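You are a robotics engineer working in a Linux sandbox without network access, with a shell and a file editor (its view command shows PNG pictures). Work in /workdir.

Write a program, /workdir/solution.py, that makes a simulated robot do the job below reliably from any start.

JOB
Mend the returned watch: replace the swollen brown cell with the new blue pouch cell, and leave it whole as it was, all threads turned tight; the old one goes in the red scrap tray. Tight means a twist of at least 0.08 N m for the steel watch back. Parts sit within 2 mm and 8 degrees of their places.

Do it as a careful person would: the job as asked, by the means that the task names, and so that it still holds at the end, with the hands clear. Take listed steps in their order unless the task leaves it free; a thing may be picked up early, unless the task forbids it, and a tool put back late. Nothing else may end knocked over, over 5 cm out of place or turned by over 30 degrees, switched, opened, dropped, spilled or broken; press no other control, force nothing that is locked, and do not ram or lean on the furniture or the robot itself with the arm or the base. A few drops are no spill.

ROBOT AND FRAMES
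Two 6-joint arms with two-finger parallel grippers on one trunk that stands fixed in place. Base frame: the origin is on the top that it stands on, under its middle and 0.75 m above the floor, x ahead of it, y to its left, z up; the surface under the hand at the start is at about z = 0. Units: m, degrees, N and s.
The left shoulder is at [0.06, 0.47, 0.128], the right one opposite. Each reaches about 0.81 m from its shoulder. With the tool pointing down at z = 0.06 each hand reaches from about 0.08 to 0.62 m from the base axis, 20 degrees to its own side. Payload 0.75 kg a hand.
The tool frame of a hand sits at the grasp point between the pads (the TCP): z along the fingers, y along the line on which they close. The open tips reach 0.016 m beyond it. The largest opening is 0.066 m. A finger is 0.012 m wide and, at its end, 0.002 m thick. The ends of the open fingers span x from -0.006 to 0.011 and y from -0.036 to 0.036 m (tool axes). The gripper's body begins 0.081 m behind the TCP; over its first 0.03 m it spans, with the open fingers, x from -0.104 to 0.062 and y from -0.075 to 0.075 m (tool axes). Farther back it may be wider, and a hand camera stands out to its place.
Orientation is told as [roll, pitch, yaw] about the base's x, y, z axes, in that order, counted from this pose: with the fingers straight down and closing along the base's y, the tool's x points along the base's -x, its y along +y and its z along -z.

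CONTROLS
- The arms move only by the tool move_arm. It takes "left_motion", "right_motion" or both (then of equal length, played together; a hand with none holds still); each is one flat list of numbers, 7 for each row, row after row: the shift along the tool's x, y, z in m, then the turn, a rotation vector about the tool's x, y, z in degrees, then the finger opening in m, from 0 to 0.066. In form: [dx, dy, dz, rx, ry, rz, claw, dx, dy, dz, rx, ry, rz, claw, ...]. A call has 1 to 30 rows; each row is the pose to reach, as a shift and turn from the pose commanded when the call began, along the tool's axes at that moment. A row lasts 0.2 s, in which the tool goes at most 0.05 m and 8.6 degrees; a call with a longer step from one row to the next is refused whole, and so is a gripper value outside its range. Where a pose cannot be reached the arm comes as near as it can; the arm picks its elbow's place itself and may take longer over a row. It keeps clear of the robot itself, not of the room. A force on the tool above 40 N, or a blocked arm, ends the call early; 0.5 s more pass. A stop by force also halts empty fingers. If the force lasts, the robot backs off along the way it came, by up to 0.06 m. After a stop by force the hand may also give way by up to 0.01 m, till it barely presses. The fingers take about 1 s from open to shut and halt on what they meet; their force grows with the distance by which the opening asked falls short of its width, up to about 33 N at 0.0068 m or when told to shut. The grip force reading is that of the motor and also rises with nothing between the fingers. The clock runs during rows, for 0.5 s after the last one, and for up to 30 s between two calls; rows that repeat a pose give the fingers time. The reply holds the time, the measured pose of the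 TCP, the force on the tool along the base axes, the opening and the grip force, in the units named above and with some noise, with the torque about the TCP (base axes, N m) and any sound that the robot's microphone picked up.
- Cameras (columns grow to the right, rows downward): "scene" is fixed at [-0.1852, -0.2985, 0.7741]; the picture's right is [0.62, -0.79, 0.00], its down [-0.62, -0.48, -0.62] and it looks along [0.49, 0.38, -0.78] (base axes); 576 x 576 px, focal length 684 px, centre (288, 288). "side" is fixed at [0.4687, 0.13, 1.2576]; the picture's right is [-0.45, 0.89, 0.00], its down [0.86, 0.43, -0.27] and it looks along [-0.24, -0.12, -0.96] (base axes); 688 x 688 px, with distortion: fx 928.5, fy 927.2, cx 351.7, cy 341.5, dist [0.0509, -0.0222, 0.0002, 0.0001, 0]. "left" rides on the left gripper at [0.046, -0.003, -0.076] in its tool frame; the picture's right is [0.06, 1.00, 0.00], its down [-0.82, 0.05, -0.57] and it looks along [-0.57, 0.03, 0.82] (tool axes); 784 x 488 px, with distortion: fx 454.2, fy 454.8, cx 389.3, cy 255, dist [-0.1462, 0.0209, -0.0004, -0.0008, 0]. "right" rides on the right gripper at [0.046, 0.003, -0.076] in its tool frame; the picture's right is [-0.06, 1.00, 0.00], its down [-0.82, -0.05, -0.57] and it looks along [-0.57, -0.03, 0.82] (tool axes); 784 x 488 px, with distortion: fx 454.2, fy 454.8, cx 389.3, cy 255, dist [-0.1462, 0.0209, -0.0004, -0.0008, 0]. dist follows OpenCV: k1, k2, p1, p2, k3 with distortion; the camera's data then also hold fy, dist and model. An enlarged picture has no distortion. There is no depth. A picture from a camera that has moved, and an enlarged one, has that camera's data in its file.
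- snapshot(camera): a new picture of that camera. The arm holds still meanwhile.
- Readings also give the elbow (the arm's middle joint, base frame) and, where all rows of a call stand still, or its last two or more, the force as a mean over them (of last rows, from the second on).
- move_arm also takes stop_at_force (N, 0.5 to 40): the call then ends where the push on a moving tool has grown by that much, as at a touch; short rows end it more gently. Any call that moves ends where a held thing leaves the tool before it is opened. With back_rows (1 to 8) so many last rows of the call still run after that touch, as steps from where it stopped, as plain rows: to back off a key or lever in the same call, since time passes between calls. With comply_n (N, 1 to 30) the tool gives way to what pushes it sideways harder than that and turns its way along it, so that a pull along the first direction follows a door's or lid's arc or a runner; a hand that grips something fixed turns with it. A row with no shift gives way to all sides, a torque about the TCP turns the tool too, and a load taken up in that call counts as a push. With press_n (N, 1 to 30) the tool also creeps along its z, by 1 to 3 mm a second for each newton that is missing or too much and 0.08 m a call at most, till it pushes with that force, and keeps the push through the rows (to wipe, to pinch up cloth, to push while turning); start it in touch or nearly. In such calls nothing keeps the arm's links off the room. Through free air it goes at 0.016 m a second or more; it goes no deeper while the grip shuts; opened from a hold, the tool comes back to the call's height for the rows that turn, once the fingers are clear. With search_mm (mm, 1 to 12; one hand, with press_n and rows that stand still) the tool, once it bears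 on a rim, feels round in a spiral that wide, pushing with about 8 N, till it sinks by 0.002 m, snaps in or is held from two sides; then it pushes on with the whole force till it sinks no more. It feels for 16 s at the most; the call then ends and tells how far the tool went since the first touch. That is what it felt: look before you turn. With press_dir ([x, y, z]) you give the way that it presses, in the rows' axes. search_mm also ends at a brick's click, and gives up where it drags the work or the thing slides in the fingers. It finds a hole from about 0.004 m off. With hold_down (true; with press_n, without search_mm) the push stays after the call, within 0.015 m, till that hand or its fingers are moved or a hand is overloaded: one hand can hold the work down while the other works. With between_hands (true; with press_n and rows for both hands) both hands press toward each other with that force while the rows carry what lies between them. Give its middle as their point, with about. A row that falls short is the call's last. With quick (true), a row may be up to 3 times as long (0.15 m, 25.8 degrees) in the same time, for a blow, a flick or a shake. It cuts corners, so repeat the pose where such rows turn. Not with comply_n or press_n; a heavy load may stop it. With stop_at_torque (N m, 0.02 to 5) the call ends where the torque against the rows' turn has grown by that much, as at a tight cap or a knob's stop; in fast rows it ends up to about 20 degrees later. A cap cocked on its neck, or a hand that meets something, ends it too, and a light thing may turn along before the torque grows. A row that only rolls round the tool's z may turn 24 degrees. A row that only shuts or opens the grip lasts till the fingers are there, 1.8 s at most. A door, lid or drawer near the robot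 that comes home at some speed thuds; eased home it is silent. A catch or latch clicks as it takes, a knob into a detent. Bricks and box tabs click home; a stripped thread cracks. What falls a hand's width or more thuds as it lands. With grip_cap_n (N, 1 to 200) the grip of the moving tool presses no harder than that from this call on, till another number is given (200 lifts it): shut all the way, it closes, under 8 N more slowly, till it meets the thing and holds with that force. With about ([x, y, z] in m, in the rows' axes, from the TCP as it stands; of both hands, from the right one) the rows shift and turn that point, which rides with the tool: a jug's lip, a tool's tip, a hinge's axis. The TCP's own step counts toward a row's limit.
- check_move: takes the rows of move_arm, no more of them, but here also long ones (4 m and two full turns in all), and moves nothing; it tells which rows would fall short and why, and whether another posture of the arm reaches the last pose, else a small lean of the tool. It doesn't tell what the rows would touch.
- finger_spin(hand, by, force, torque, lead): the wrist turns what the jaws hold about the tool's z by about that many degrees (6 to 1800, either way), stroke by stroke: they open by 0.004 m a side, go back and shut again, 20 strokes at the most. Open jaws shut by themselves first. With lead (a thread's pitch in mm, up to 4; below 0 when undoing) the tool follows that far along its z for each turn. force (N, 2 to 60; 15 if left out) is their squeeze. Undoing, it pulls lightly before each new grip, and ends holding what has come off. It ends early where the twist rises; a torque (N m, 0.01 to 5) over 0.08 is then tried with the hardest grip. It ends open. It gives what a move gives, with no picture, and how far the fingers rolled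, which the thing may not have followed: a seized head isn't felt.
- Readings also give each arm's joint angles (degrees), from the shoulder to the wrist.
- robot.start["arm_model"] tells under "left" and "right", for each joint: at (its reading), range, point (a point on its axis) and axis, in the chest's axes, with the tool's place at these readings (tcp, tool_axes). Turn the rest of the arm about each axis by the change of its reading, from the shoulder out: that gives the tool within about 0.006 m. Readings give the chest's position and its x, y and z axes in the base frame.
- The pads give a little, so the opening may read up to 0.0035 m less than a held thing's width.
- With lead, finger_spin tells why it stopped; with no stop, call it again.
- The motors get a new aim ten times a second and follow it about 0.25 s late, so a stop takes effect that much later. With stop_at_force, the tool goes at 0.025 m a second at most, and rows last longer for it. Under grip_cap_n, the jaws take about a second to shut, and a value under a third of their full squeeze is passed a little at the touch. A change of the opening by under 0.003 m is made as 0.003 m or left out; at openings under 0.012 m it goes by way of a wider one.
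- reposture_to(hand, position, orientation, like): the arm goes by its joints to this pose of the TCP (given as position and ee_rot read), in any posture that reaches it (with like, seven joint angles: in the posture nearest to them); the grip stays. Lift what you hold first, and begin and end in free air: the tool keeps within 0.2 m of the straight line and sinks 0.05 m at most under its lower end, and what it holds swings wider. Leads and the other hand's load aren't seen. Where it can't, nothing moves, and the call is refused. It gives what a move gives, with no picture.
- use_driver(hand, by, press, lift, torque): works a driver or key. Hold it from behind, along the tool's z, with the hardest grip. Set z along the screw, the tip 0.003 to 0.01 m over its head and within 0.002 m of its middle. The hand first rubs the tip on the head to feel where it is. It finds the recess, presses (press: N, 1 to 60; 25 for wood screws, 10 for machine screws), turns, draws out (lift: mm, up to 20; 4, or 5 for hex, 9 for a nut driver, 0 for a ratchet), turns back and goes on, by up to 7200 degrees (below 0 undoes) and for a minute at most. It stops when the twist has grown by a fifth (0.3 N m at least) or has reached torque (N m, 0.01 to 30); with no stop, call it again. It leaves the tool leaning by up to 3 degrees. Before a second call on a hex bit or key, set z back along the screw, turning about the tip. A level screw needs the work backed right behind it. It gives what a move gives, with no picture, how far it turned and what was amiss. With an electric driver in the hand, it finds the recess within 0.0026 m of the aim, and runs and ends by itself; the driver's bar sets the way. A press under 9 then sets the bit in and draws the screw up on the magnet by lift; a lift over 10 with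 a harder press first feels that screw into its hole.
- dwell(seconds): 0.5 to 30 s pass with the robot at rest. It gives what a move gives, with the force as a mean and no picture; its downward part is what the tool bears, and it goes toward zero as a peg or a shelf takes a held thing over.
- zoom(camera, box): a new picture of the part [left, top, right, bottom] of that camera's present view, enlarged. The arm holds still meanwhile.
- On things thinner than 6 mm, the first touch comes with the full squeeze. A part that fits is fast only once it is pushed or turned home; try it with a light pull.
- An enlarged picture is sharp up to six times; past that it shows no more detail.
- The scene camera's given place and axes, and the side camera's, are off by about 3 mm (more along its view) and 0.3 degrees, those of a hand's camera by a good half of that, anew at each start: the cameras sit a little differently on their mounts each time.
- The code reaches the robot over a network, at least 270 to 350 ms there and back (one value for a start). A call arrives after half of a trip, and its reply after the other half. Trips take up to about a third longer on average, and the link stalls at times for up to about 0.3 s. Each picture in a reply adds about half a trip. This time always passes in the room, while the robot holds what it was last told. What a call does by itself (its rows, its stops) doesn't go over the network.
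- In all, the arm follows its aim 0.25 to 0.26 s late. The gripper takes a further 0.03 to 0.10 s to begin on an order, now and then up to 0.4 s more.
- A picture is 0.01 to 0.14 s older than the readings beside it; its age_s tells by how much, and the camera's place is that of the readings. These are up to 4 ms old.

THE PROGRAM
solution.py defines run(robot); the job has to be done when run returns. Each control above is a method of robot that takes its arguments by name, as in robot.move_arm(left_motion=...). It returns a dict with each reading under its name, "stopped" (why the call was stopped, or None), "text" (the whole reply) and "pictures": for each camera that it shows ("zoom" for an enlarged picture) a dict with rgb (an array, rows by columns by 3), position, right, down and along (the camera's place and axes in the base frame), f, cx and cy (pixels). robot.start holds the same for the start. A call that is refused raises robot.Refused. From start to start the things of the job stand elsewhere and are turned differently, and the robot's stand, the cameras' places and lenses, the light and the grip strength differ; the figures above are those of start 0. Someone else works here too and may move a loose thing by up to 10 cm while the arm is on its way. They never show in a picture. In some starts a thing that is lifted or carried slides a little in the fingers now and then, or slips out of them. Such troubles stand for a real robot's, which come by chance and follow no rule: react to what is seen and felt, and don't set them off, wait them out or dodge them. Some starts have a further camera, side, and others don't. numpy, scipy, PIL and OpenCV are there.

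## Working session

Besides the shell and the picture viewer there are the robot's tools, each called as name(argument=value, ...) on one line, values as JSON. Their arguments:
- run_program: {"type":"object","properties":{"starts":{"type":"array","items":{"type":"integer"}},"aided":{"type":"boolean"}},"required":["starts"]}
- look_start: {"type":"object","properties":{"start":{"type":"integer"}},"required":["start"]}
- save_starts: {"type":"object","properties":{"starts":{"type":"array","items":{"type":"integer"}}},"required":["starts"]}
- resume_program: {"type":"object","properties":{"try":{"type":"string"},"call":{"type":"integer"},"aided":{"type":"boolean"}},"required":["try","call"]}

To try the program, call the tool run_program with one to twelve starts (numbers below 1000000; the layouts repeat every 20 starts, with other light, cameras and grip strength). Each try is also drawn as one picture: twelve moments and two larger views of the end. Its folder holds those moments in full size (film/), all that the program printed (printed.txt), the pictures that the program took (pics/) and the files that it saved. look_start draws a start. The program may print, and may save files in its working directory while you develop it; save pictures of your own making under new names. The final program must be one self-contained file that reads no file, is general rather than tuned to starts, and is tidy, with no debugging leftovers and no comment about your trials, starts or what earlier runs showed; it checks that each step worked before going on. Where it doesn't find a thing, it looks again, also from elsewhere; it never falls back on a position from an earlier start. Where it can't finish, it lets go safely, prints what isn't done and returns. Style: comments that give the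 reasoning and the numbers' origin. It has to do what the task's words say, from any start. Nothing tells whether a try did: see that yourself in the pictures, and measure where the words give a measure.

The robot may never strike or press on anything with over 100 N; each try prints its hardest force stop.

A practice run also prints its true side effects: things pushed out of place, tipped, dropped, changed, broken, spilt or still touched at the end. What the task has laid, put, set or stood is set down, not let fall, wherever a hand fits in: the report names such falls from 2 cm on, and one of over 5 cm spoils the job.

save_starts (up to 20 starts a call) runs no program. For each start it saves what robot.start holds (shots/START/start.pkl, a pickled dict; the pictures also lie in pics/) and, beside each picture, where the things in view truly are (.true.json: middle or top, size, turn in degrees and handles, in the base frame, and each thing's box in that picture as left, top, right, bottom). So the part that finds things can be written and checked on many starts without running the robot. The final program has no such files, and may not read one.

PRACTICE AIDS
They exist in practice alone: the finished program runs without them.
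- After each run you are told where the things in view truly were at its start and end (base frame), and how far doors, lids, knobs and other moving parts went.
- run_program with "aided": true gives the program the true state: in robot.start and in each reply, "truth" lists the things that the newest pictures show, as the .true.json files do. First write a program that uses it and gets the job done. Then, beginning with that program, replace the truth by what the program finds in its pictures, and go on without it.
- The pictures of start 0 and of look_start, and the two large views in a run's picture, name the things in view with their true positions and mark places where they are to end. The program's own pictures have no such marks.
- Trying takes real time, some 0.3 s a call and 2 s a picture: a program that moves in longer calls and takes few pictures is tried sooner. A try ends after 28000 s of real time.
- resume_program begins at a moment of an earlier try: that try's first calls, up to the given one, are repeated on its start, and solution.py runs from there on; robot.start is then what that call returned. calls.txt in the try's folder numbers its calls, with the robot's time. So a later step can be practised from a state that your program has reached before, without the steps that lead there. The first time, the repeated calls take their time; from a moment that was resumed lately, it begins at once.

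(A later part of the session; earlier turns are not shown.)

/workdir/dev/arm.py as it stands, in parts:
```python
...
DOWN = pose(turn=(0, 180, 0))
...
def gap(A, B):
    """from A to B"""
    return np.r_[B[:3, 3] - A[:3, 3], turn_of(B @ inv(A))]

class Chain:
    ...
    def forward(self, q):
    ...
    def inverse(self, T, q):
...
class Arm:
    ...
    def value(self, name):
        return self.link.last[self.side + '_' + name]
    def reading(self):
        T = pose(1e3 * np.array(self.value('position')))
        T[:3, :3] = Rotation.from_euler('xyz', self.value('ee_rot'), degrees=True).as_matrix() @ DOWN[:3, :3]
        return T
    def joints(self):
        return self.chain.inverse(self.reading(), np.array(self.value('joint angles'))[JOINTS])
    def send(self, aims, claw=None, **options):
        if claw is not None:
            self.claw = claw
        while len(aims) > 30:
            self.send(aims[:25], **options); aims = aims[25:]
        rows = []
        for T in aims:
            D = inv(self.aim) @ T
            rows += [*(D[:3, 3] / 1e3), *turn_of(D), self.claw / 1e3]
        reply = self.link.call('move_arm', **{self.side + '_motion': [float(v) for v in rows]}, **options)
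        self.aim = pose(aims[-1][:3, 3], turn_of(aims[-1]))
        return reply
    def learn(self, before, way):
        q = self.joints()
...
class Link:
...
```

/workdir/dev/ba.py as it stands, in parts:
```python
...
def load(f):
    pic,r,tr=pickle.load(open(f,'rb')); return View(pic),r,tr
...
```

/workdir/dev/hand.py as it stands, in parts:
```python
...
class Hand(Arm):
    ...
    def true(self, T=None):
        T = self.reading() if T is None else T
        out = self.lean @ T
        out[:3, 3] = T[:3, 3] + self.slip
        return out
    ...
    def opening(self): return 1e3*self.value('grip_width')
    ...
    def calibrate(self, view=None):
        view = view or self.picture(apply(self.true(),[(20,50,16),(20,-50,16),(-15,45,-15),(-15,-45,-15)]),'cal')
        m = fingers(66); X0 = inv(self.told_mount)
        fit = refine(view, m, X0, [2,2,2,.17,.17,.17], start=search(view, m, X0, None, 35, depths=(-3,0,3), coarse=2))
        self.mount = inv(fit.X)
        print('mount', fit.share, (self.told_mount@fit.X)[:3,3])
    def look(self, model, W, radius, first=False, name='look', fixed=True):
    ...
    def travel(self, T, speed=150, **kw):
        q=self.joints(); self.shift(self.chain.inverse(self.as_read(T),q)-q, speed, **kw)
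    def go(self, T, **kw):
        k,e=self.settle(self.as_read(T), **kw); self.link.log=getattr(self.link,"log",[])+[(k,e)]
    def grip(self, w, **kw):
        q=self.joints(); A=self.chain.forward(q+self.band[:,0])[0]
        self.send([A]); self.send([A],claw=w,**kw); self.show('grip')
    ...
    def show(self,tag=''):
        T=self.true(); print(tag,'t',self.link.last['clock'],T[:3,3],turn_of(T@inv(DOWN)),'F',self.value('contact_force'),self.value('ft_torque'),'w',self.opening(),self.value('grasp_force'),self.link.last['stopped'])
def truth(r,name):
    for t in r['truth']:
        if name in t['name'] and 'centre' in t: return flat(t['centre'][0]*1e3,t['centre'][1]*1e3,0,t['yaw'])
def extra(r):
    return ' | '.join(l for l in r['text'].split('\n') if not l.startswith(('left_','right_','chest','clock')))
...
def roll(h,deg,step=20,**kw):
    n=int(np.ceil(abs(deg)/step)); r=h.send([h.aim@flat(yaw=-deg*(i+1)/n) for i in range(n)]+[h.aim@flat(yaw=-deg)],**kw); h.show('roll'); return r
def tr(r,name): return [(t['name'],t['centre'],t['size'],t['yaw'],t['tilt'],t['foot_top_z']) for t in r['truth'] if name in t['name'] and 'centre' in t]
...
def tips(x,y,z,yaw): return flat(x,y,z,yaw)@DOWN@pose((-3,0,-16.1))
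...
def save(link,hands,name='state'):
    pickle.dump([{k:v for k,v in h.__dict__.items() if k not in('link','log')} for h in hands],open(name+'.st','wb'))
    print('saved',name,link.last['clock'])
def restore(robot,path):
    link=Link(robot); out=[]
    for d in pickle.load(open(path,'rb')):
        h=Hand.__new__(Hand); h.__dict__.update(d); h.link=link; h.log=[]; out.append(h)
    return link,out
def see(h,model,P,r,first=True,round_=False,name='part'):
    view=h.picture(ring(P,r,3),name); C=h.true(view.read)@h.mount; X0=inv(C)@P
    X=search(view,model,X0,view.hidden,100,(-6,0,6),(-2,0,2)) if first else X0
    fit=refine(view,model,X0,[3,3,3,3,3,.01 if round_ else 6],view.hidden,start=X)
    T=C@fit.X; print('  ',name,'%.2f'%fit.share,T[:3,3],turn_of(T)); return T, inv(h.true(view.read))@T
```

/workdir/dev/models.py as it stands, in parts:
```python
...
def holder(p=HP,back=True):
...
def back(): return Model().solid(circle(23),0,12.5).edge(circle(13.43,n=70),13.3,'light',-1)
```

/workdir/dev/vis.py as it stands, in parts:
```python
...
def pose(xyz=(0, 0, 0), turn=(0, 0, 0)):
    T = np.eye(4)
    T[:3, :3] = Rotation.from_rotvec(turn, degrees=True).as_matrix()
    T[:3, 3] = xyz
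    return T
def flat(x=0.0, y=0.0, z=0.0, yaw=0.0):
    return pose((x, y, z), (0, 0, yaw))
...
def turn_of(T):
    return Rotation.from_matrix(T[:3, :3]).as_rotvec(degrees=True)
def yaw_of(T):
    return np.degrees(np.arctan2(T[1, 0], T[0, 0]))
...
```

```bash
cd /workdir; head -9 runs/018_start14/printed.txt | cut -c1-150
python3 - <<'E'
s=open('dev/arm.py').read()
s=s.replace("""        self.aim = pose(aims[-1][:3, 3], turn_of(aims[-1]))
""","""        self.aim = pose(aims[-1][:3, 3], turn_of(aims[-1]))
        q=self.joints(); self.link.rec=getattr(self.link,'rec',[])+[dict(side=self.side,q=q,lead=self.chain.inverse(self.aim,q)-q,J=self.chain.forward(q)[1],F=self.value('contact_force'),M=self.value('ft_torque'),mean=reply.get(self.side+'_mean force'),t=reply['clock'],opt=options,stopped=reply['stopped'],text=reply['text'])]
""")
open('dev/arm.py','w').write(s)
E
cat > solution.py <<'E'
import sys,pickle; sys.path.insert(0,'/workdir/dev')
from hand import *
def run(robot):
    link=Link(robot); R=Hand(link,'right'); L=Hand(link,'left')
    W=truth(robot.start,'case'); w=W[:2,3]
    L.travel(flat(250,330,220)@DOWN)
    R.travel(flat(*w,110)@DOWN); R.calibrate()
    R.look(holder(),W,75,True)
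    rng=np.random.default_rng(0)
    for i in range(8):
        R.go(tips(*(w+rng.normal(0,5,2)),45+rng.uniform(0,10),rng.uniform(-90,90)),tries=4)
    R.grip(16); R.go(tips(*w,40,0)); R.look(holder(),W,75)
    for z in (37,34): R.travel(tips(*w,z,0),15)
    A=R.aim
    for d in (2,4,6,8,10,12,14,8,4,0):
        R.send([flat(0,0,-d)@A]*3); R.show('d%d'%d)
    R.go(tips(*w,45,0)); R.go(tips(*w,34,0),tries=2)
    R.send([R.aim]*8,press_n=15); R.show('press'); R.send([R.aim]*3); R.show(); R.send([flat(0,0,20)@R.aim]*3); R.show()
    for i in range(3): R.send([flat(0,0,10-20*(i%2))@R.aim]*3); R.show()
    pickle.dump(link.rec,open('rec.pk','wb'))
E
```

```text
   clip 0.92 [269.79 -20.07  37.38] [  0.06   0.93 -90.21]
   err [-0.28  0.62  0.86  0.29  0.15 -0.21]
   err [-0.28 -0.58  0.26  0.1   0.03  0.08]
   err [-0.18  0.32  1.06  0.1   0.03  0.08]
   err [-0.48 -0.18  0.66  0.1  -0.08  0.28]
   err [-0.38  0.72  1.96  0.2  -0.06 -0.02]
grip t 757.3 [272.49 -19.24  42.56] [ 0.01 -0.74 -0.13] F [0.6, 3.7, -0.7] [-0.25, 0.04, 0.01] w 40.300000000000004 0.1 None
   clip 0.94 [269.99 -19.71  22.83] [  0.22  -0.22 -89.43]
grip t 763.9 [273.92 -19.62  51.54] [ 0.11 -0.17 -0.01] F [3.0, 6.3, 0.5] [-0.31, 0.07, 0.01] w 16.299999999999997 0.1 None
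```

run_program(starts=[5,21], aided=true)

```text
start 5: the program ran to its end; ended at 121 s after 68 calls; force stops 0; side effects: none; picture: runs/019_start5/film.png
truly, at the start (base frame, m): blue pouch cell middle [0.269, -0.172, 0.015], turned -132.0 degrees; round watch case middle [0.27, -0.02, 0.019], turned -90.0 degrees; steel watch back middle [0.27, -0.02, 0.026], turned -90.0 degrees; red scrap tray top [0.201, 0.133, 0.004], turned -65.0 degrees; repair leaflet middle [0.488, -0.153, 0.133], turned -85.0 degrees; small blue parts rest middle [0.249, -0.228, 0.006], turned -132.0 degrees; red scrap tray middle [0.201, 0.133, 0.013], turned -65.0 degrees
truly, at the end (base frame, m): blue pouch cell middle [0.269, -0.172, 0.015], turned -132.0 degrees; round watch case middle [0.27, -0.02, 0.019], turned -90.0 degrees; steel watch back middle [0.27, -0.02, 0.026], turned -90.0 degrees; red scrap tray top [0.201, 0.133, 0.004], turned -65.0 degrees; red scrap tray middle [0.201, 0.133, 0.013], turned -65.0 degrees; small blue parts rest middle [0.249, -0.228, 0.006], turned -132.0 degrees; repair leaflet middle [0.488, -0.153, 0.133], turned -85.0 degrees
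mount 1.0 [-1.88 -1.02  3.16]
grip t 73.6 [269.98 -20.44  68.09] [  0.18   0.07 -19.91] F [-1.6, -1.9, -2.1] [-0.06, -0.03, -0.02] w 15.6 0.0 None
d2 t 90.5 [273.1 -19.9  49. ] [ 0.36 -0.09 -0.08] F [1.0, 3.7, 10.3] [-0.46, 0.14, 0.05] w 15.6 0.1 None
d4 t 91.9 [273.1 -19.7  48.9] [ 0.46 -0.09 -0.08] F [1.2, 4.1, 11.6] [-0.48, 0.17, 0.06] w 16.0 0.9 None
d6 t 93.3 [273.1 -19.6  48.9] [ 0.56 -0.09 -0.08] F [1.8, 4.0, 14.4] [-0.63, 0.23, 0.02] w 16.400000000000002 1.8 None
d8 t 94.7 [273.1 -19.4  48.9] [ 0.66 -0.09 -0.08] F [2.5, 6.6, 18.0] [-0.64, 0.28, 0.08] w 16.8 3.1 None
d10 t 96.1 [273.2 -19.   48.8] [ 0.76 -0.19 -0.07] F [0.8, 5.2, 19.3] [-0.69, 0.33, 0.09] w 16.8 3.1 None
d12 t 97.5 [273.2 -18.9  48.9] [ 0.86 -0.19 -0.07] F [1.9, 3.7, 21.6] [-0.73, 0.36, 0.03] w 16.8 4.4 None
d14 t 98.8 [273.2 -18.8  48.9] [ 0.96 -0.19 -0.07] F [-0.1, 1.5, 23.2] [-0.81, 0.38, 0.06] w 17.2 4.4 None
d8 t 100.3 [273.2 -19.2  48.9] [ 0.96 -0.19 -0.17] F [-4.0, -6.8, 12.5] [0.06, 0.01, 0.05] w 16.400000000000002 2.4 None
d4 t 101.7 [273.2 -19.8  49.2] [ 0.86 -0.19 -0.17] F [-3.8, -6.9, 5.4] [0.17, -0.1, 0.02] w 15.6 0.6 None
d0 t 103.1 [272.9 -21.3  49. ] [ 0.16  0.11 -0.18] F [-6.6, -13.5, 0.3] [0.29, -0.12, -0.04] w 15.2 0.1 None
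press t 114.2 [274.2 -16.2  49.4] [ 1.36 -0.59 -0.16] F [1.8, 5.2, 20.3] [-0.65, 0.43, 0.0] w 16.8 3.8 None
 t 115.6 [274.2 -16.3  49.5] [ 1.36 -0.59 -0.16] F [0.6, 3.9, 19.6] [-0.65, 0.42, 0.02] w 16.8 3.0 None
 t 117.0 [273.1 -20.2  51.3] [ 0.06 -0.09 -0.18] F [-5.6, -12.7, -1.6] [0.31, -0.07, 0.03] w 15.6 0.1 None
 t 118.4 [272.9 -20.9  56.2] [-0.54  0.11 -0.18] F [-3.0, -7.7, -3.9] [0.32, -0.03, 0.03] w 15.6 0.1 None
 t 119.8 [274.4 -18.   55.3] [ 0.36 -0.29 -0.17] F [3.2, 6.7, 3.8] [-0.25, 0.21, 0.01] w 15.6 0.1 None
 t 121.2 [272.9 -21.3  55.7] [-0.54  0.11 -0.18] F [-4.1, -8.1, -4.2] [0.35, -0.07, 0.02] w 15.6 0.0 None

start 21: the program ran to its end; ended at 120 s after 65 calls; force stops 0; side effects: none; picture: runs/019_start21/film.png
truly, at the start (base frame, m): blue pouch cell middle [0.088, -0.113, 0.015], turned -75.0 degrees; round watch case middle [0.17, 0.03, 0.019], turned -90.0 degrees; steel watch back middle [0.17, 0.03, 0.026], turned -90.0 degrees; red scrap tray top [0.166, 0.228, 0.004], turned -101.0 degrees; repair leaflet middle [0.408, 0.141, 0.133], turned -96.0 degrees; small blue parts rest middle [0.124, -0.162, 0.006], turned -75.0 degrees; red scrap tray middle [0.166, 0.228, 0.013], turned -101.0 degrees
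truly, at the end (base frame, m): blue pouch cell middle [0.088, -0.113, 0.015], turned -75.0 degrees; round watch case middle [0.17, 0.03, 0.019], turned -90.0 degrees; steel watch back middle [0.17, 0.03, 0.026], turned -90.0 degrees; red scrap tray top [0.166, 0.228, 0.004], turned -101.0 degrees; small blue parts rest middle [0.124, -0.162, 0.006], turned -75.0 degrees; red scrap tray middle [0.166, 0.228, 0.013], turned -101.0 degrees; repair leaflet middle [0.408, 0.141, 0.133], turned -96.0 degrees
mount 1.0 [ 0.35  1.26 -1.48]
grip t 75.4 [169.64  29.49  67.33] [  0.05  -0.15 -19.92] F [1.2, 4.4, 0.0] [0.23, 0.01, -0.02] w 16.5 0.0 None
d2 t 88.4 [173.55  31.33  49.29] [ 0.24 -0.04 -0.04] F [1.2, 3.9, 4.9] [-0.29, 0.01, -0.02] w 16.5 0.0 None
d4 t 89.8 [173.55  31.23  48.99] [ 0.24 -0.04 -0.04] F [2.2, 7.5, 11.9] [-0.28, 0.11, 0.01] w 16.5 0.4 None
d6 t 91.2 [173.55  31.23  48.99] [ 0.54 -0.04 -0.04] F [3.4, 12.6, 14.1] [-0.39, 0.14, 0.02] w 16.5 0.5 None
d8 t 92.6 [173.55  31.23  48.99] [ 0.54 -0.14 -0.04] F [2.9, 11.4, 14.6] [-0.38, 0.2, 0.03] w 16.7 0.8 None
d10 t 94.1 [173.55  31.33  48.99] [ 0.64 -0.14 -0.04] F [0.7, 5.0, 15.4] [-0.42, 0.15, 0.0] w 17.0 0.9 None
d12 t 95.5 [173.55  31.43  48.99] [ 0.64 -0.14 -0.04] F [-0.4, -0.5, 15.6] [-0.45, 0.18, -0.02] w 17.0 2.0 None
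d14 t 96.9 [173.75  32.13  48.99] [ 0.94 -0.14 -0.04] F [0.9, 5.8, 20.4] [-0.53, 0.2, 0.02] w 17.5 3.5 None
d8 t 98.3 [173.75  31.83  48.99] [ 0.84 -0.14 -0.04] F [-0.1, -3.1, 12.1] [0.13, 0.03, 0.03] w 16.7 0.9 None
d4 t 99.7 [173.55  31.33  49.19] [ 0.64 -0.04 -0.04] F [-2.6, -10.3, 3.7] [0.26, -0.08, 0.0] w 16.2 0.0 None
d0 t 101.1 [173.05  28.93  48.99] [ 0.04  0.06 -0.03] F [-1.9, -11.3, 0.6] [0.28, -0.14, 0.03] w 16.5 0.2 None
press t 112.4 [173.85  31.53  48.99] [ 1.54 -0.34  0.05] F [0.7, 6.1, 18.3] [-0.47, 0.31, 0.0] w 17.3 3.7 None
 t 114.1 [173.85  31.53  48.99] [ 1.54 -0.34  0.05] F [1.8, 3.9, 18.1] [-0.46, 0.31, 0.0] w 17.3 2.8 None
 t 115.5 [173.05  27.43  52.29] [ 0.14 -0.04  0.06] F [-3.2, -15.2, -2.5] [0.26, -0.04, -0.01] w 16.5 0.0 None
 t 116.9 [172.45  25.93  55.29] [-0.56  0.06  0.07] F [0.2, -3.1, -2.8] [-0.04, 0.02, -0.04] w 16.5 0.0 None
 t 118.3 [173.35  28.73  52.89] [ 0.44 -0.14  0.06] F [2.3, 9.6, 3.0] [-0.25, 0.09, -0.01] w 16.5 0.1 None
 t 119.7 [172.65  25.83  53.09] [-0.36  0.06  0.07] F [-0.1, -0.2, -3.4] [0.26, -0.02, -0.02] w 16.5 0.0 None
```

```bash
cd /workdir/dev; cat > t7.py <<'E'
from ba import *; import plot
np.set_printoptions(precision=3,suppress=True,linewidth=150)
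for d in ('019_start5','019_start21'):
    rec=[r for r in pickle.load(open(f'../runs/{d}/rec.pk','rb')) if r['side']=='right']
    tau=np.array([np.r_[np.degrees(r['J'][:3])/1e3,r['J'][3:]].T@np.r_[r['mean'] or r['F'],r['M']] for r in rec]); lead=np.array([r['lead'] for r in rec])
    n=len(rec)-6
    for j in range(6):
        A=np.c_[tau[3:n,j],np.ones(n-3)]; c=np.linalg.lstsq(A,lead[3:n,j],rcond=None)[0]; res=lead[:,j]-(tau[:,j]*c[0]+c[1])
        print(j,c,'res sd',res[3:n].std().round(3),'lead sd',lead[3:n,j].std().round(2),'after press',res[n:])
    print(np.array([r['lead'] for r in rec[-19:-6]]).round(2)); print(tau[-19:-6].round(2))
E
python3 t7.py
```

```text
0 [-0.416 -0.059] res sd 0.096 lead sd 0.15 after press [-0.089 -0.073 -0.1   -0.141 -0.175 -0.237]
1 [-0.196 -0.344] res sd 0.596 lead sd 0.88 after press [-1.309 -1.87  -0.801 -1.247 -1.562 -1.229]
2 [-0.085  0.088] res sd 0.197 lead sd 0.34 after press [-0.997 -1.203 -1.75  -1.947 -1.57  -2.151]
3 [-0.05  0.28] res sd 0.107 lead sd 0.11 after press [0.011 0.01  0.064 0.121 0.128 0.115]
4 [ 0.033 -0.195] res sd 0.247 lead sd 0.25 after press [2.131 2.143 3.356 3.376 3.032 3.516]
5 [-1.889 -0.144] res sd 0.187 lead sd 0.2 after press [-0.108 -0.142 -0.149 -0.176 -0.124 -0.139]
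[[-0.2   1.19  0.29  0.25 -0.31 -0.09]
 [-0.19  1.36  0.39  0.2  -0.49 -0.07]
 [-0.22  1.51  0.51  0.26 -0.62 -0.11]
 [-0.21  1.71  0.58  0.22 -0.81 -0.09]
 [-0.2   1.91  0.64  0.17 -0.97 -0.06]
 [-0.18  1.53  0.09  0.18 -0.04 -0.14]
 [-0.17  1.3  -0.26  0.22  0.45 -0.14]
 [-0.13  0.78 -0.19  0.22  0.13 -0.11]
 [ 0.18 -1.78 -0.35  0.12  0.11 -0.07]
 [-0.02 -0.52 -0.12  0.24 -0.31 -0.13]
 [-0.21 -0.58  0.36  0.29 -0.13 -0.28]
 [ 0.03  0.53  0.57  0.15 -0.39  0.01]
 [-0.31 -0.57  0.09  0.37 -0.19 -0.31]]
[[  0.3   -7.34  -5.27   0.04  -0.48  -0.02]
 [  0.48  -8.71  -6.5    0.11  -0.82  -0.08]
 [  0.44  -9.54  -6.62   0.1   -0.51  -0.09]
 [  0.45 -10.21  -6.59   0.16  -0.17  -0.03]
 [  0.43 -10.85  -6.49   0.12   0.24  -0.06]
 [  0.16  -6.35  -2.01   0.05   1.16  -0.05]
 [  0.16  -3.01   0.33   0.03   1.44  -0.02]
 [  0.19  -0.05   2.92   0.11   2.1    0.04]
 [ -0.11   3.49   2.22  -0.08  -0.01  -0.01]
 [ -0.19   2.23   3.02  -0.01   1.19  -0.01]
 [  0.18  -1.4   -3.61  -0.03  -2.05  -0.  ]
 [ -0.36  -2.36  -2.1   -0.08  -0.41  -0.03]
 [  0.11   0.9    1.16   0.1    0.34  -0.02]]
0 [-0.272 -0.057] res sd 0.118 lead sd 0.13 after press [0.214 0.203 0.197 0.219 0.286 0.238]
1 [-0.158 -0.268] res sd 0.622 lead sd 0.8 after press [-0.749 -1.002 -0.309 -0.77  -0.939 -0.932]
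2 [-0.09  0.01] res sd 0.274 lead sd 0.43 after press [-1.573 -1.592 -1.96  -2.629 -2.543 -3.326]
3 [-0.131  0.528] res sd 0.187 lead sd 0.19 after press [0.036 0.033 0.048 0.102 0.081 0.059]
4 [ 0.022 -0.088] res sd 0.291 lead sd 0.29 after press [2.08  2.067 3.031 3.365 3.31  4.048]
5 [-4.161 -0.136] res sd 0.243 lead sd 0.27 after press [0.2   0.201 0.344 0.334 0.226 0.328]
[[ 0.05  1.02  0.43  0.29 -0.24  0.18]
 [ 0.01  1.18  0.55  0.39 -0.49  0.12]
 [ 0.02  1.37  0.61  0.36 -0.65  0.14]
 [ 0.01  1.49  0.8   0.36 -0.95  0.15]
 [ 0.04  1.7   0.83  0.3  -0.9   0.2 ]
 [ 0.04  1.26  0.41  0.33 -0.14  0.16]
 [ 0.06  0.95  0.2   0.27  0.16  0.18]
 [ 0.05  0.74 -0.27  0.3   0.24  0.14]
 [-0.03 -1.57 -0.49  0.63  0.17 -0.53]
 [-0.14 -0.49 -0.32  0.46  0.13 -0.19]
 [ 0.08 -0.44 -0.03  0.42  0.12  0.1 ]
 [ 0.01  0.7   0.34  0.41 -0.17  0.2 ]
 [ 0.16 -0.44  0.33  0.54 -0.17  0.23]]
[[ -0.02  -7.8   -7.13  -0.16  -1.98  -0.04]
 [  0.08  -8.14  -7.12  -0.08  -1.81  -0.05]
 [  0.08  -8.09  -5.76  -0.08  -0.68  -0.02]
 [ -0.05  -7.92  -4.07  -0.07   0.66  -0.  ]
 [  0.24 -10.28  -7.02  -0.05  -0.63  -0.05]
 [ -0.16  -6.06  -2.94  -0.11   0.34  -0.03]
 [  0.18  -1.22   1.97   0.08   2.05   0.01]
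 [  0.04   0.49   2.86  -0.01   1.95  -0.01]
 [ -0.3    3.65   2.51   0.01   0.19   0.01]
 [  0.17   2.67   3.47   0.07   1.43  -0.01]
 [ -0.21   1.32   1.87   0.07   0.9    0.01]
 [  0.17  -2.69  -2.47   0.07  -0.63   0.03]
 [ -0.02  -1.03  -2.24  -0.03  -1.45  -0.01]]
```

```bash
cd /workdir; cat >> dev/hand.py <<'E'
def step(R,T,free=True,speed=15):
    R.travel(T,speed,free=free); print('   err',gap(T,R.true()))
def twist(R,n=3):
    out=[]
    for i in range(n): R.send([R.aim]); out.append(R.value('ft_torque')[2])
    return np.mean(out)
E
cat > solution.py <<'E'
import sys,pickle; sys.path.insert(0,'/workdir/dev')
from hand import *
def run(robot):
    link=Link(robot); R=Hand(link,'right'); L=Hand(link,'left')
    W=truth(robot.start,'case'); w=W[:2,3]; R.show=lambda *a:None
    L.travel(flat(250,330,220)@DOWN)
    R.travel(flat(*w,110)@DOWN); R.calibrate()
    R.look(holder(),W,75,True)
    R.travel(flat(*w,62,-30)@DOWN,50); R.go(flat(*w,56,-30)@DOWN); R.look(holder(),W,70)
    for i in range(5):
        R.go(flat(*w,41.5,-30)@DOWN,tol=(.6,.6,1,1,1,3))
        R.grip(0,grip_cap_n=20)
        roll(R,120 if i<4 else 140)
        if i<4: R.grip(58); roll(R,-120)
    I=inv(flat(0,0,20.7,90)@DOWN); S=W@flat(0,0,20.9,110)
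    R.travel(flat(0,0,12)@S@inv(I),20); R.look(holder(back=False),W,60); _,I=see(R,back(),R.true()@I,32,True,1,'back')
    for up in (8,5,3,1.5): step(R,flat(0,0,up)@S@inv(I))
    step(R,flat(0,0,-1)@S@inv(I),False); see(R,back(),R.true()@I,32,True,1,'back'); print(tr(link.last,'back'),R.value('contact_force'))
    for i in range(4):
        r=roll(R,-120); R.look(holder(back=False),W,60); see(R,back(),W@flat(0,0,20),32,True,1,'back'); print(tr(link.last,'back'),R.value('contact_force'),R.value('ft_torque'),extra(r)[:-70])
        R.grip(58); roll(R,120); R.go(flat(*w,41.5,90)@DOWN,tol=(.6,.6,1,1,1,3)); R.grip(0,grip_cap_n=20)
    roll(R,-50); print(tr(link.last,'back'),twist(R)); save(link,[R,L]) if delattr(R,'show') is None else 0
E
```

```text
(no output)
```

run_program(starts=[5], aided=true)

```text
start 5: the program ran to its end; ended at 139 s after 97 calls; force stops 0; side effects: return back is still touched; picture: runs/020_start5/film.png
truly, at the start (base frame, m): blue pouch cell middle [0.269, -0.172, 0.015], turned -132.0 degrees; round watch case middle [0.27, -0.02, 0.019], turned -90.0 degrees; steel watch back middle [0.27, -0.02, 0.026], turned -90.0 degrees; red scrap tray top [0.201, 0.133, 0.004], turned -65.0 degrees; repair leaflet middle [0.488, -0.153, 0.133], turned -85.0 degrees; small blue parts rest middle [0.249, -0.228, 0.006], turned -132.0 degrees; red scrap tray middle [0.201, 0.133, 0.013], turned -65.0 degrees
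truly, at the end (base frame, m): blue pouch cell middle [0.269, -0.172, 0.015], turned -132.0 degrees; round watch case middle [0.27, -0.02, 0.019], turned -90.0 degrees; steel watch back middle [0.27, -0.02, 0.026], turned -11.0 degrees; red scrap tray top [0.201, 0.133, 0.004], turned -65.0 degrees; red scrap tray middle [0.201, 0.133, 0.013], turned -65.0 degrees; small blue parts rest middle [0.249, -0.228, 0.006], turned -132.0 degrees; repair leaflet middle [0.488, -0.153, 0.133], turned -85.0 degrees
mount 1.0 [-1.88 -1.02  3.16]
look share 0.59 177 change [ 0.   -1.72 -0.04 -0.41  0.06 -0.06]
   back 1.00 [270.17 -21.64  30.66] [-1.13 -0.48 19.71]
   err [ 0.18 -0.06 -1.13 -0.05  0.19 -0.12]
   err [-0.22  0.04 -0.33 -0.23  0.12 -0.02]
   err [-0.22 -0.46 -0.53 -0.2   0.03 -0.02]
   err [-0.72 -0.36 -0.13 -0.01  0.1  -0.02]
   err [-0.72 -0.26  1.97  0.12  0.04 -0.03]
   back 1.00 [270.18 -20.47  21.38] [-0.56  0.12 19.97]
[('steel watch back', [0.27, -0.02, 0.027], [0.046, 0.046, 0.013], 156.0, 0, [0.021, 0.034])] [1.7, 7.8, 12.4]
   back 0.97 [269.8  -20.14  20.83] [ -0.23   0.43 -90.  ]
[('steel watch back', [0.27, -0.02, 0.027], [0.046, 0.046, 0.013], 37.0, 0, [0.02, 0.034])] [2.3, 1.0, 11.6] [-0.26, -0.03, 0.1] 
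   back 0.94 [269.74 -19.85  20.5 ] [  0.09   0.53 -90.  ]
[('steel watch back', [0.27, -0.02, 0.027], [0.046, 0.046, 0.013], -83.0, 0, [0.02, 0.033])] [-0.9, -1.1, 0.1] [-0.22, 0.09, 0.08] 
   back 0.96 [269.77 -19.93  20.16] [  0.     0.47 -90.  ]
[('steel watch back', [0.27, -0.02, 0.026], [0.046, 0.046, 0.013], 158.0, 0, [0.02, 0.033])] [-1.0, -1.1, 0.3] [-0.29, 0.17, 0.02] 
   back 0.96 [269.85 -19.93  19.89] [  0.03   0.51 -90.  ]
[('steel watch back', [0.27, -0.02, 0.026], [0.046, 0.046, 0.013], 38.0, 0, [0.019, 0.033])] [1.6, 3.4, 0.2] [-0.16, 0.16, 0.03] 
[('steel watch back', [0.27, -0.02, 0.026], [0.046, 0.046, 0.013], -11.0, 0, [0.019, 0.033])] 0.1466666666666667
saved state 139.2
```

```bash
cd /workdir; cat > solution.py <<'E'
import sys,pickle; sys.path.insert(0,'/workdir/dev')
from hand import *
def run(robot):
    link,(R,L)=restore(robot,'/workdir/runs/020_start5/state.st'); R.show=lambda *a:None
    W=flat(270,-20,0,-90)
    def rep(tag):
        t=twist(R,2); print(tag,'Mz %.3f'%t,'aim %.1f'%yaw_of(R.aim@DOWN),'read %.1f'%yaw_of(R.reading()@DOWN),'back',tr(link.last,'back')[0][3],'w',round(R.opening(),1),extra(link.last)[:-62])
    rep('0')
    for i in range(3): roll(R,2); rep('+2')
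    for i in range(6): roll(R,-10); rep('-10')
    for i in range(24):
        r=roll(R,-2.5); rep('-2.5'+extra(r)[:-62])
E
```

```text
(no output)
```

resume_program(try="020_start5", call=97, aided=true)

```text
start 5: the program ran to its end; ended at 254 s after 101 calls; force stops 0; side effects: return back is still touched; picture: runs/021_start5/film.png
truly, at the start (base frame, m): blue pouch cell middle [0.269, -0.172, 0.015], turned -132.0 degrees; round watch case middle [0.27, -0.02, 0.019], turned -90.0 degrees; steel watch back middle [0.27, -0.02, 0.026], turned -90.0 degrees; red scrap tray top [0.201, 0.133, 0.004], turned -65.0 degrees; repair leaflet middle [0.488, -0.153, 0.133], turned -85.0 degrees; small blue parts rest middle [0.249, -0.228, 0.006], turned -132.0 degrees; red scrap tray middle [0.201, 0.133, 0.013], turned -65.0 degrees
truly, at the end (base frame, m): blue pouch cell middle [0.269, -0.172, 0.015], turned -132.0 degrees; round watch case middle [0.27, -0.02, 0.019], turned -90.0 degrees; steel watch back middle [0.27, -0.02, 0.026], turned 26.0 degrees; red scrap tray top [0.201, 0.133, 0.004], turned -65.0 degrees; red scrap tray middle [0.201, 0.133, 0.013], turned -65.0 degrees; small blue parts rest middle [0.249, -0.228, 0.006], turned -132.0 degrees; repair leaflet middle [0.488, -0.153, 0.133], turned -85.0 degrees
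0 Mz 0.135 aim 38.8 read 39.3 back -11.0 w 44.5 ri
+2 Mz -0.150 aim 40.8 read 40.1 back -10.0 w 44.5 ri
+2 Mz -0.130 aim 42.8 read 42.0 back -8.0 w 44.5 ri
+2 Mz -0.080 aim 44.9 read 44.6 back -6.0 w 44.5 ri
-10 Mz 0.115 aim 34.8 read 35.3 back -15.0 w 44.5 ri
-10 Mz 0.195 aim 24.9 read 25.4 back -25.0 w 44.1 ri
-10 Mz 0.215 aim 14.9 read 16.0 back -25.0 w 44.1 ri
-10 Mz 0.330 aim 4.9 read 6.6 back -25.0 w 44.5 ri
-10 Mz 0.225 aim -5.1 read -4.0 back -25.0 w 43.7 ri
-10 Mz 0.255 aim -15.1 read -13.7 back -25.0 w 43.7 r
-2.5r Mz 0.065 aim -17.6 read -17.0 back -25.0 w 42.5 r
-2.5r Mz 0.130 aim -20.1 read -19.2 back -25.0 w 42.1 r
-2.5r Mz 0.070 aim -22.6 read -21.6 back -25.0 w 41.3 r
-2.5r Mz 0.130 aim -25.1 read -24.1 back -25.0 w 41.0 r
-2.5r Mz 0.060 aim -27.6 read -26.5 back -25.0 w 40.6 r
-2.5r Mz 0.210 aim -30.1 read -28.6 back -25.0 w 39.8 r
-2.5r Mz 0.015 aim -32.6 read -31.6 back -25.0 w 37.1 r
-2.5r Mz 0.110 aim -35.1 read -33.7 back -25.0 w 36.3 r
-2.5r Mz 0.015 aim -37.6 read -36.5 back -25.0 w 34.3 r
-2.5r Mz -0.005 aim -40.1 read -38.8 back -25.0 w 32.8 r
-2.5r Mz 0.090 aim -42.6 read -41.1 back -25.0 w 32.0 r
-2.5r Mz 0.080 aim -45.1 read -43.8 back -25.0 w 30.0 r
-2.5r Mz 0.025 aim -47.6 read -46.0 back 26.0 w 0.0 r
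-2.5r Mz 0.045 aim -50.1 read -48.2 back 26.0 w 0.0 r
-2.5r Mz 0.015 aim -52.6 read -50.8 back 26.0 w 0.0 r
-2.5r Mz 0.020 aim -55.1 read -53.2 back 26.0 w 0.0 r
-2.5r Mz -0.030 aim -57.6 read -56.1 back 26.0 w 0.0 r
-2.5r Mz -0.010 aim -60.1 read -58.6 back 26.0 w 0.0 r
-2.5r Mz -0.010 aim -62.6 read -60.9 back 26.0 w 0.0 r
-2.5r Mz 0.070 aim -65.1 read -63.1 back 26.0 w 0.0 r
-2.5r Mz -0.010 aim -67.6 read -65.8 back 26.0 w 0.0 r
-2.5r Mz 0.000 aim -70.1 read -68.2 back 26.0 w 0.0 r
-2.5r Mz 0.005 aim -72.6 read -70.7 back 26.0 w 0.0 r
-2.5r Mz 0.000 aim -75.1 read -73.2 back 26.0 w 0.0 r
```

```bash
cd /workdir; head -14 runs/021_start5/printed.txt
```

```text
0 Mz 0.135 aim 38.8 read 39.3 back -11.0 w 44.5 ri
+2 Mz -0.150 aim 40.8 read 40.1 back -10.0 w 44.5 ri
+2 Mz -0.130 aim 42.8 read 42.0 back -8.0 w 44.5 ri
+2 Mz -0.080 aim 44.9 read 44.6 back -6.0 w 44.5 ri
-10 Mz 0.115 aim 34.8 read 35.3 back -15.0 w 44.5 ri
-10 Mz 0.195 aim 24.9 read 25.4 back -25.0 w 44.1 ri
-10 Mz 0.215 aim 14.9 read 16.0 back -25.0 w 44.1 ri
-10 Mz 0.330 aim 4.9 read 6.6 back -25.0 w 44.5 ri
-10 Mz 0.225 aim -5.1 read -4.0 back -25.0 w 43.7 ri
-10 Mz 0.255 aim -15.1 read -13.7 back -25.0 w 43.7 r
-2.5r Mz 0.065 aim -17.6 read -17.0 back -25.0 w 42.5 r
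-2.5r Mz 0.130 aim -20.1 read -19.2 back -25.0 w 42.1 r
-2.5r Mz 0.070 aim -22.6 read -21.6 back -25.0 w 41.3 r
-2.5r Mz 0.130 aim -25.1 read -24.1 back -25.0 w 41.0 r
```

```bash
cd /workdir; cat > solution.py <<'E'
import sys,pickle; sys.path.insert(0,'/workdir/dev')
from hand import *
def run(robot):
    link,(R,L)=restore(robot,'/workdir/runs/020_start5/state.st'); R.show=lambda *a:None
    W=flat(270,-20,0,-90); w=W[:2,3]; out=[]
    def ex(r): return ' '.join(l for l in r['text'].split('\n') if not l.startswith(('left','right','chest','clock')))
    def rep(tag,n=2):
        t=twist(R,n); print(tag,'Mz %.3f'%t,'aim %.1f'%yaw_of(R.aim@DOWN),'read %.1f'%yaw_of(R.reading()@DOWN),'back',tr(link.last,'back')[0][3],'w',round(R.opening(),1),R.value('grasp_force'),R.value('contact_force'))
    roll(R,90); R.grip(58); R.go(flat(*w,41.5,60)@DOWN); R.grip(0,grip_cap_n=200); rep('0')
    for i in range(6): roll(R,-12); rep('-12',1)
    r=roll(R,-40,8,stop_at_torque=0.12); print(ex(r)); R.aim=R.reading(); rep('stop')
    R.grip(58); R.go(tips(*w,25.5,20)); R.grip(0); rep('regrip')
    for i in range(14):
        r=R.send([R.aim@flat(3,0,0,1)@flat(-3)]*2); rep('-1'+ex(r))
    R.grip(58); rep('open')
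E
```

```text
(no output)
```

resume_program(try="020_start5", call=97, aided=true)

```text
start 5: the program ran to its end; ended at 231 s after 78 calls; force stops 0; side effects: none; picture: runs/022_start5/film.png
truly, at the start (base frame, m): blue pouch cell middle [0.269, -0.172, 0.015], turned -132.0 degrees; round watch case middle [0.27, -0.02, 0.019], turned -90.0 degrees; steel watch back middle [0.27, -0.02, 0.026], turned -90.0 degrees; red scrap tray top [0.201, 0.133, 0.004], turned -65.0 degrees; repair leaflet middle [0.488, -0.153, 0.133], turned -85.0 degrees; small blue parts rest middle [0.249, -0.228, 0.006], turned -132.0 degrees; red scrap tray middle [0.201, 0.133, 0.013], turned -65.0 degrees
truly, at the end (base frame, m): blue pouch cell middle [0.269, -0.172, 0.015], turned -132.0 degrees; round watch case middle [0.27, -0.02, 0.019], turned -90.0 degrees; steel watch back middle [0.27, -0.02, 0.026], turned -25.0 degrees; red scrap tray top [0.201, 0.133, 0.004], turned -65.0 degrees; red scrap tray middle [0.201, 0.133, 0.013], turned -65.0 degrees; small blue parts rest middle [0.249, -0.228, 0.006], turned -132.0 degrees; repair leaflet middle [0.488, -0.153, 0.133], turned -85.0 degrees
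0 Mz 0.000 aim 59.0 read 59.1 back 78.0 w 44.1 26.5 [0.3, -0.4, -0.5]
-12 Mz 0.050 aim 47.0 read 47.3 back 66.0 w 43.7 27.0 [0.4, -1.2, 1.3]
-12 Mz 0.060 aim 35.0 read 35.5 back 54.0 w 43.7 26.4 [1.1, -0.6, 0.1]
-12 Mz 0.060 aim 23.0 read 23.5 back 42.0 w 43.7 26.8 [0.7, 0.8, 0.3]
-12 Mz 0.030 aim 11.0 read 11.4 back 30.0 w 43.7 27.0 [-0.1, -1.7, -0.4]
-12 Mz 0.040 aim -1.0 read -0.8 back 17.0 w 43.7 26.6 [4.1, 6.5, 0.5]
-12 Mz 0.040 aim -13.0 read -12.7 back 5.0 w 43.7 27.1 [3.1, 5.0, 0.5]
stopped in row 5 (right hand): the torque grew by the amount asked; the commanded pose is now the measured one
stop Mz -0.160 aim -44.7 read -44.5 back -23.0 w 44.1 26.9 [3.4, 7.2, 3.8]
regrip Mz -0.010 aim 18.9 read 19.5 back -24.0 w 44.1 27.0 [4.4, 10.4, 2.5]
-1 Mz 0.070 aim 17.9 read 19.4 back -24.0 w 44.1 26.9 [-1.6, -2.4, 0.4]
-1 Mz 0.210 aim 16.9 read 18.8 back -24.0 w 44.1 26.3 [-1.1, -1.0, 0.5]
-1 Mz 0.190 aim 15.9 read 17.7 back -25.0 w 44.1 26.6 [3.1, 7.0, -0.4]
-1 Mz 0.360 aim 14.9 read 17.2 back -25.0 w 44.1 26.9 [2.8, 5.2, -0.7]
-1 Mz 0.435 aim 13.9 read 16.5 back -25.0 w 44.1 27.1 [0.0, 2.1, -0.3]
-1 Mz 0.475 aim 12.9 read 15.9 back -25.0 w 44.1 26.7 [1.2, 2.4, -0.1]
-1 Mz 0.505 aim 11.9 read 14.9 back -25.0 w 44.1 26.8 [1.4, 1.7, 0.1]
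-1 Mz 0.530 aim 10.9 read 14.0 back -25.0 w 44.1 27.3 [0.5, 2.1, -0.3]
-1 Mz 0.485 aim 9.9 read 13.0 back -25.0 w 44.1 27.1 [0.8, 2.3, -0.6]
-1 Mz 0.545 aim 8.9 read 12.2 back -25.0 w 44.1 27.4 [3.6, 7.3, 2.5]
-1 Mz 0.500 aim 7.9 read 10.9 back -25.0 w 44.1 26.8 [0.1, 1.3, 0.8]
-1 Mz 0.570 aim 6.9 read 10.3 back -25.0 w 44.1 27.1 [4.2, 10.3, 2.6]
-1 Mz 0.560 aim 5.9 read 9.2 back -25.0 w 44.5 26.8 [-0.8, -1.1, -0.9]
-1 Mz 0.570 aim 4.9 read 8.2 back -25.0 w 44.5 27.4 [1.4, 3.5, 1.1]
open Mz 0.005 aim 7.5 read 8.4 back -25.0 w 58.1 0.1 [0.0, 1.9, -1.0]
```

```bash
cd /workdir; head -9 runs/022_start5/printed.txt
```

```text
0 Mz 0.000 aim 59.0 read 59.1 back 78.0 w 44.1 26.5 [0.3, -0.4, -0.5]
-12 Mz 0.050 aim 47.0 read 47.3 back 66.0 w 43.7 27.0 [0.4, -1.2, 1.3]
-12 Mz 0.060 aim 35.0 read 35.5 back 54.0 w 43.7 26.4 [1.1, -0.6, 0.1]
-12 Mz 0.060 aim 23.0 read 23.5 back 42.0 w 43.7 26.8 [0.7, 0.8, 0.3]
-12 Mz 0.030 aim 11.0 read 11.4 back 30.0 w 43.7 27.0 [-0.1, -1.7, -0.4]
-12 Mz 0.040 aim -1.0 read -0.8 back 17.0 w 43.7 26.6 [4.1, 6.5, 0.5]
-12 Mz 0.040 aim -13.0 read -12.7 back 5.0 w 43.7 27.1 [3.1, 5.0, 0.5]
stopped in row 5 (right hand): the torque grew by the amount asked; the commanded pose is now the measured one
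stop Mz -0.160 aim -44.7 read -44.5 back -23.0 w 44.1 26.9 [3.4, 7.2, 3.8]
```

```bash
cd /workdir
python3 - <<'E'
import json,numpy as np,pickle
for s in range(20):
    d={}
    for cam in ('scene','side','left','right'):
        try:
            for t in json.load(open(f'shots/{s}/pics/000_{cam}.true.json'))['things']:
                if 'centre' in t: d[t['name'].split()[-1]]=(round(t['centre'][0]*1e3),round(t['centre'][1]*1e3),t['yaw'])
        except FileNotFoundError: pass
    st=pickle.load(open(f'shots/{s}/start.pkl','rb'))
    print(s,*[f'{k}{d.get(k)}' for k in ('case','cell','rest','tray','leaflet')],np.round(np.array(st['right_position'])*1e3),np.round(np.array(st['left_position'])*1e3),'side' in st['pictures'])
print(st['arm_model']['right']['range'],st['arm_model']['left']['range'])
E
```

```text
0 case(320, -70, -90.0) cell(186, -149, -93.0) rest(205, -206, -93.0) tray(300, 159, -117.0) leaflet(523, -26, -96.0) [ 298. -192.  293.] [346.  76. 212.] True
1 case(170, 30, -90.0) cell(88, -113, -75.0) rest(124, -162, -75.0) tray(166, 228, -101.0) leaflet(408, 141, -96.0) [348. -66. 212.] [291. 202. 304.] True
2 case(170, 30, -90.0) cell(155, -94, -110.0) rest(157, -154, -110.0) tray(93, 171, -70.0) leaflet(411, 13, -107.0) [346. -75. 213.] [294. 197. 302.] True
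3 case(220, -70, -90.0) cell(129, -184, -88.0) rest(153, -240, -88.0) tray(118, 124, -94.0) leaflet(410, -163, -89.0) [ 316. -275.  302.] [353.  34. 212.] True
4 case(170, 30, -90.0) cell(98, -159, -63.0) rest(143, -199, -63.0) tray(96, 169, -104.0) leaflet(425, 112, -71.0) [283. -61. 249.] [337. 249. 216.] True
5 case(270, -20, -90.0) cell(269, -172, -132.0) rest(249, -228, -132.0) tray(201, 133, -65.0) leaflet(488, -153, -85.0) [ 326. -139.  214.] [333. 120. 213.] True
6 case(170, -70, -90.0) cell(174, -246, -94.0) rest(193, -303, -94.0) tray(139, 98, -77.0) leaflet(427, -170, -106.0) [ 291. -377.  272.] [289.  16. 213.] True
7 case(120, -70, -90.0) cell(1, -201, -76.0) rest(36, -250, -76.0) trayNone leaflet(374, -84, -94.0) [ 299. -394.  263.] [397. 470. 259.] True
8 case(170, 30, -90.0) cell(172, -149, -82.0) rest(201, -201, -82.0) tray(76, 240, -111.0) leaflet(430, 34, -101.0) [289. -28. 260.] [279. 219. 302.] True
9 case(120, 30, -90.0) cell(130, -117, -100.0) rest(143, -176, -100.0) tray(12, 196, -61.0) leaflet(362, -3, -77.0) [290.   2. 212.] [367. 316. 266.] True
10 case(220, -20, -90.0) cell(162, -180, -91.0) rest(184, -236, -91.0) tray(205, 206, -107.0) leaflet(465, -43, -109.0) [ 312. -169.  272.] [336. 111. 261.] True
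11 case(220, -70, -90.0) cell(87, -97, -97.0) rest(102, -155, -97.0) tray(131, 67, -78.0) leaflet(429, -82, -95.0) [ 282. -216.  324.] [290.  13. 213.] True
12 case(120, -20, -90.0) cell(42, -208, -79.0) rest(74, -259, -79.0) tray(101, 179, -122.0) leaflet(369, -17, -103.0) [ 344. -238.  266.] [345.  78. 237.] True
13 case(170, -20, -90.0) cell(175, -208, -121.0) rest(166, -268, -121.0) tray(192, 165, -67.0) leaflet(386, 86, -89.0) [ 410. -281.  215.] [346.  76. 213.] True
14 case(270, -20, -90.0) cell(134, -180, -98.0) rest(149, -238, -98.0) tray(200, 158, -68.0) leaflet(517, -111, -101.0) [ 300. -189.  266.] [338. 107. 214.] True
15 case(270, -20, -90.0) cell(144, -120, -87.0) rest(169, -175, -87.0) tray(151, 136, -107.0) leaflet(496, -115, -95.0) [ 372. -192.  214.] [332. 126. 266.] True
16 case(170, 30, -90.0) cell(156, -131, -125.0) rest(143, -190, -125.0) tray(74, 167, -114.0) leaflet(425, -51, -94.0) [345. -81. 213.] [366. 203. 215.] True
17 case(170, 30, -90.0) cell(176, -130, -106.0) rest(182, -190, -106.0) tray(86, 245, -82.0) leaflet(429, 11, -79.0) [344. -85. 239.] [332. 256. 260.] True
18 case(270, 30, -90.0) cell(153, -130, -56.0) rest(202, -164, -56.0) tray(201, 216, -102.0) leaflet(496, -82, -78.0) [287. -45. 250.] [370. 195. 214.] True
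19 case(270, -20, -90.0) cell(219, -133, -122.0) rest(207, -192, -122.0) tray(166, 180, -75.0) leaflet(530, -14, -75.0) [ 322. -147.  235.] [324. 143. 214.] True
[[-175.0, 175.0], [-104.0, 70.0], [0.0, 0.0], [2.0, 178.0], [-175.0, 175.0], [-105.0, 126.0], [-175.0, 175.0]] [[-175.0, 175.0], [-104.0, 70.0], [0.0, 0.0], [2.0, 178.0], [-175.0, 175.0], [-105.0, 126.0], [-175.0, 175.0]]
```

```bash
cd /workdir; cat > solution.py <<'E'
import sys,pickle; sys.path.insert(0,'/workdir/dev')
from hand import *
def chk(h,T):
    via=T.copy(); via[2,3]=200; rows=[]
    for A in (via,T):
        D=inv(h.aim)@A; rows+=[*(D[:3,3]/1e3),*turn_of(D),.04]
    return h.link.robot.check_move(**{h.side+'_motion':[float(v) for v in rows]})
def run(robot):
    link=Link(robot); R=Hand(link,'right'); L=Hand(link,'left')
    W=truth(robot.start,'case'); w=W[:2,3]; C=truth(robot.start,'pouch'); T=truth(robot.start,'tray'); seen=set()
    def row(h,name,p,z,yaws):
        bad=[]
        for y in yaws:
            r=chk(h,tips(*p,z,y)); t=r['text']
            if 'short' in t and 'none' not in t.lower() and 'no row' not in t.lower(): bad.append(y)
            k=t[:25]
            if k not in seen and len(seen)<3: seen.add(k); print({a:b for a,b in r.items() if a not in('truth',)})
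        print(h.side,name,p,'bad',bad)
    L.travel(flat(200,330,260)@DOWN)
    row(R,'watch',w,22,range(-90,180,30)); row(R,'cell',C[:2,3],12,range(-90,180,30))
    R.travel(flat(200,-330,260)@DOWN)
    row(L,'watch',w,22,range(-150,100,30))
    if T is not None: row(L,'tray',T[:2,3],5,range(-150,100,30))
E
```

```text
(no output)
```

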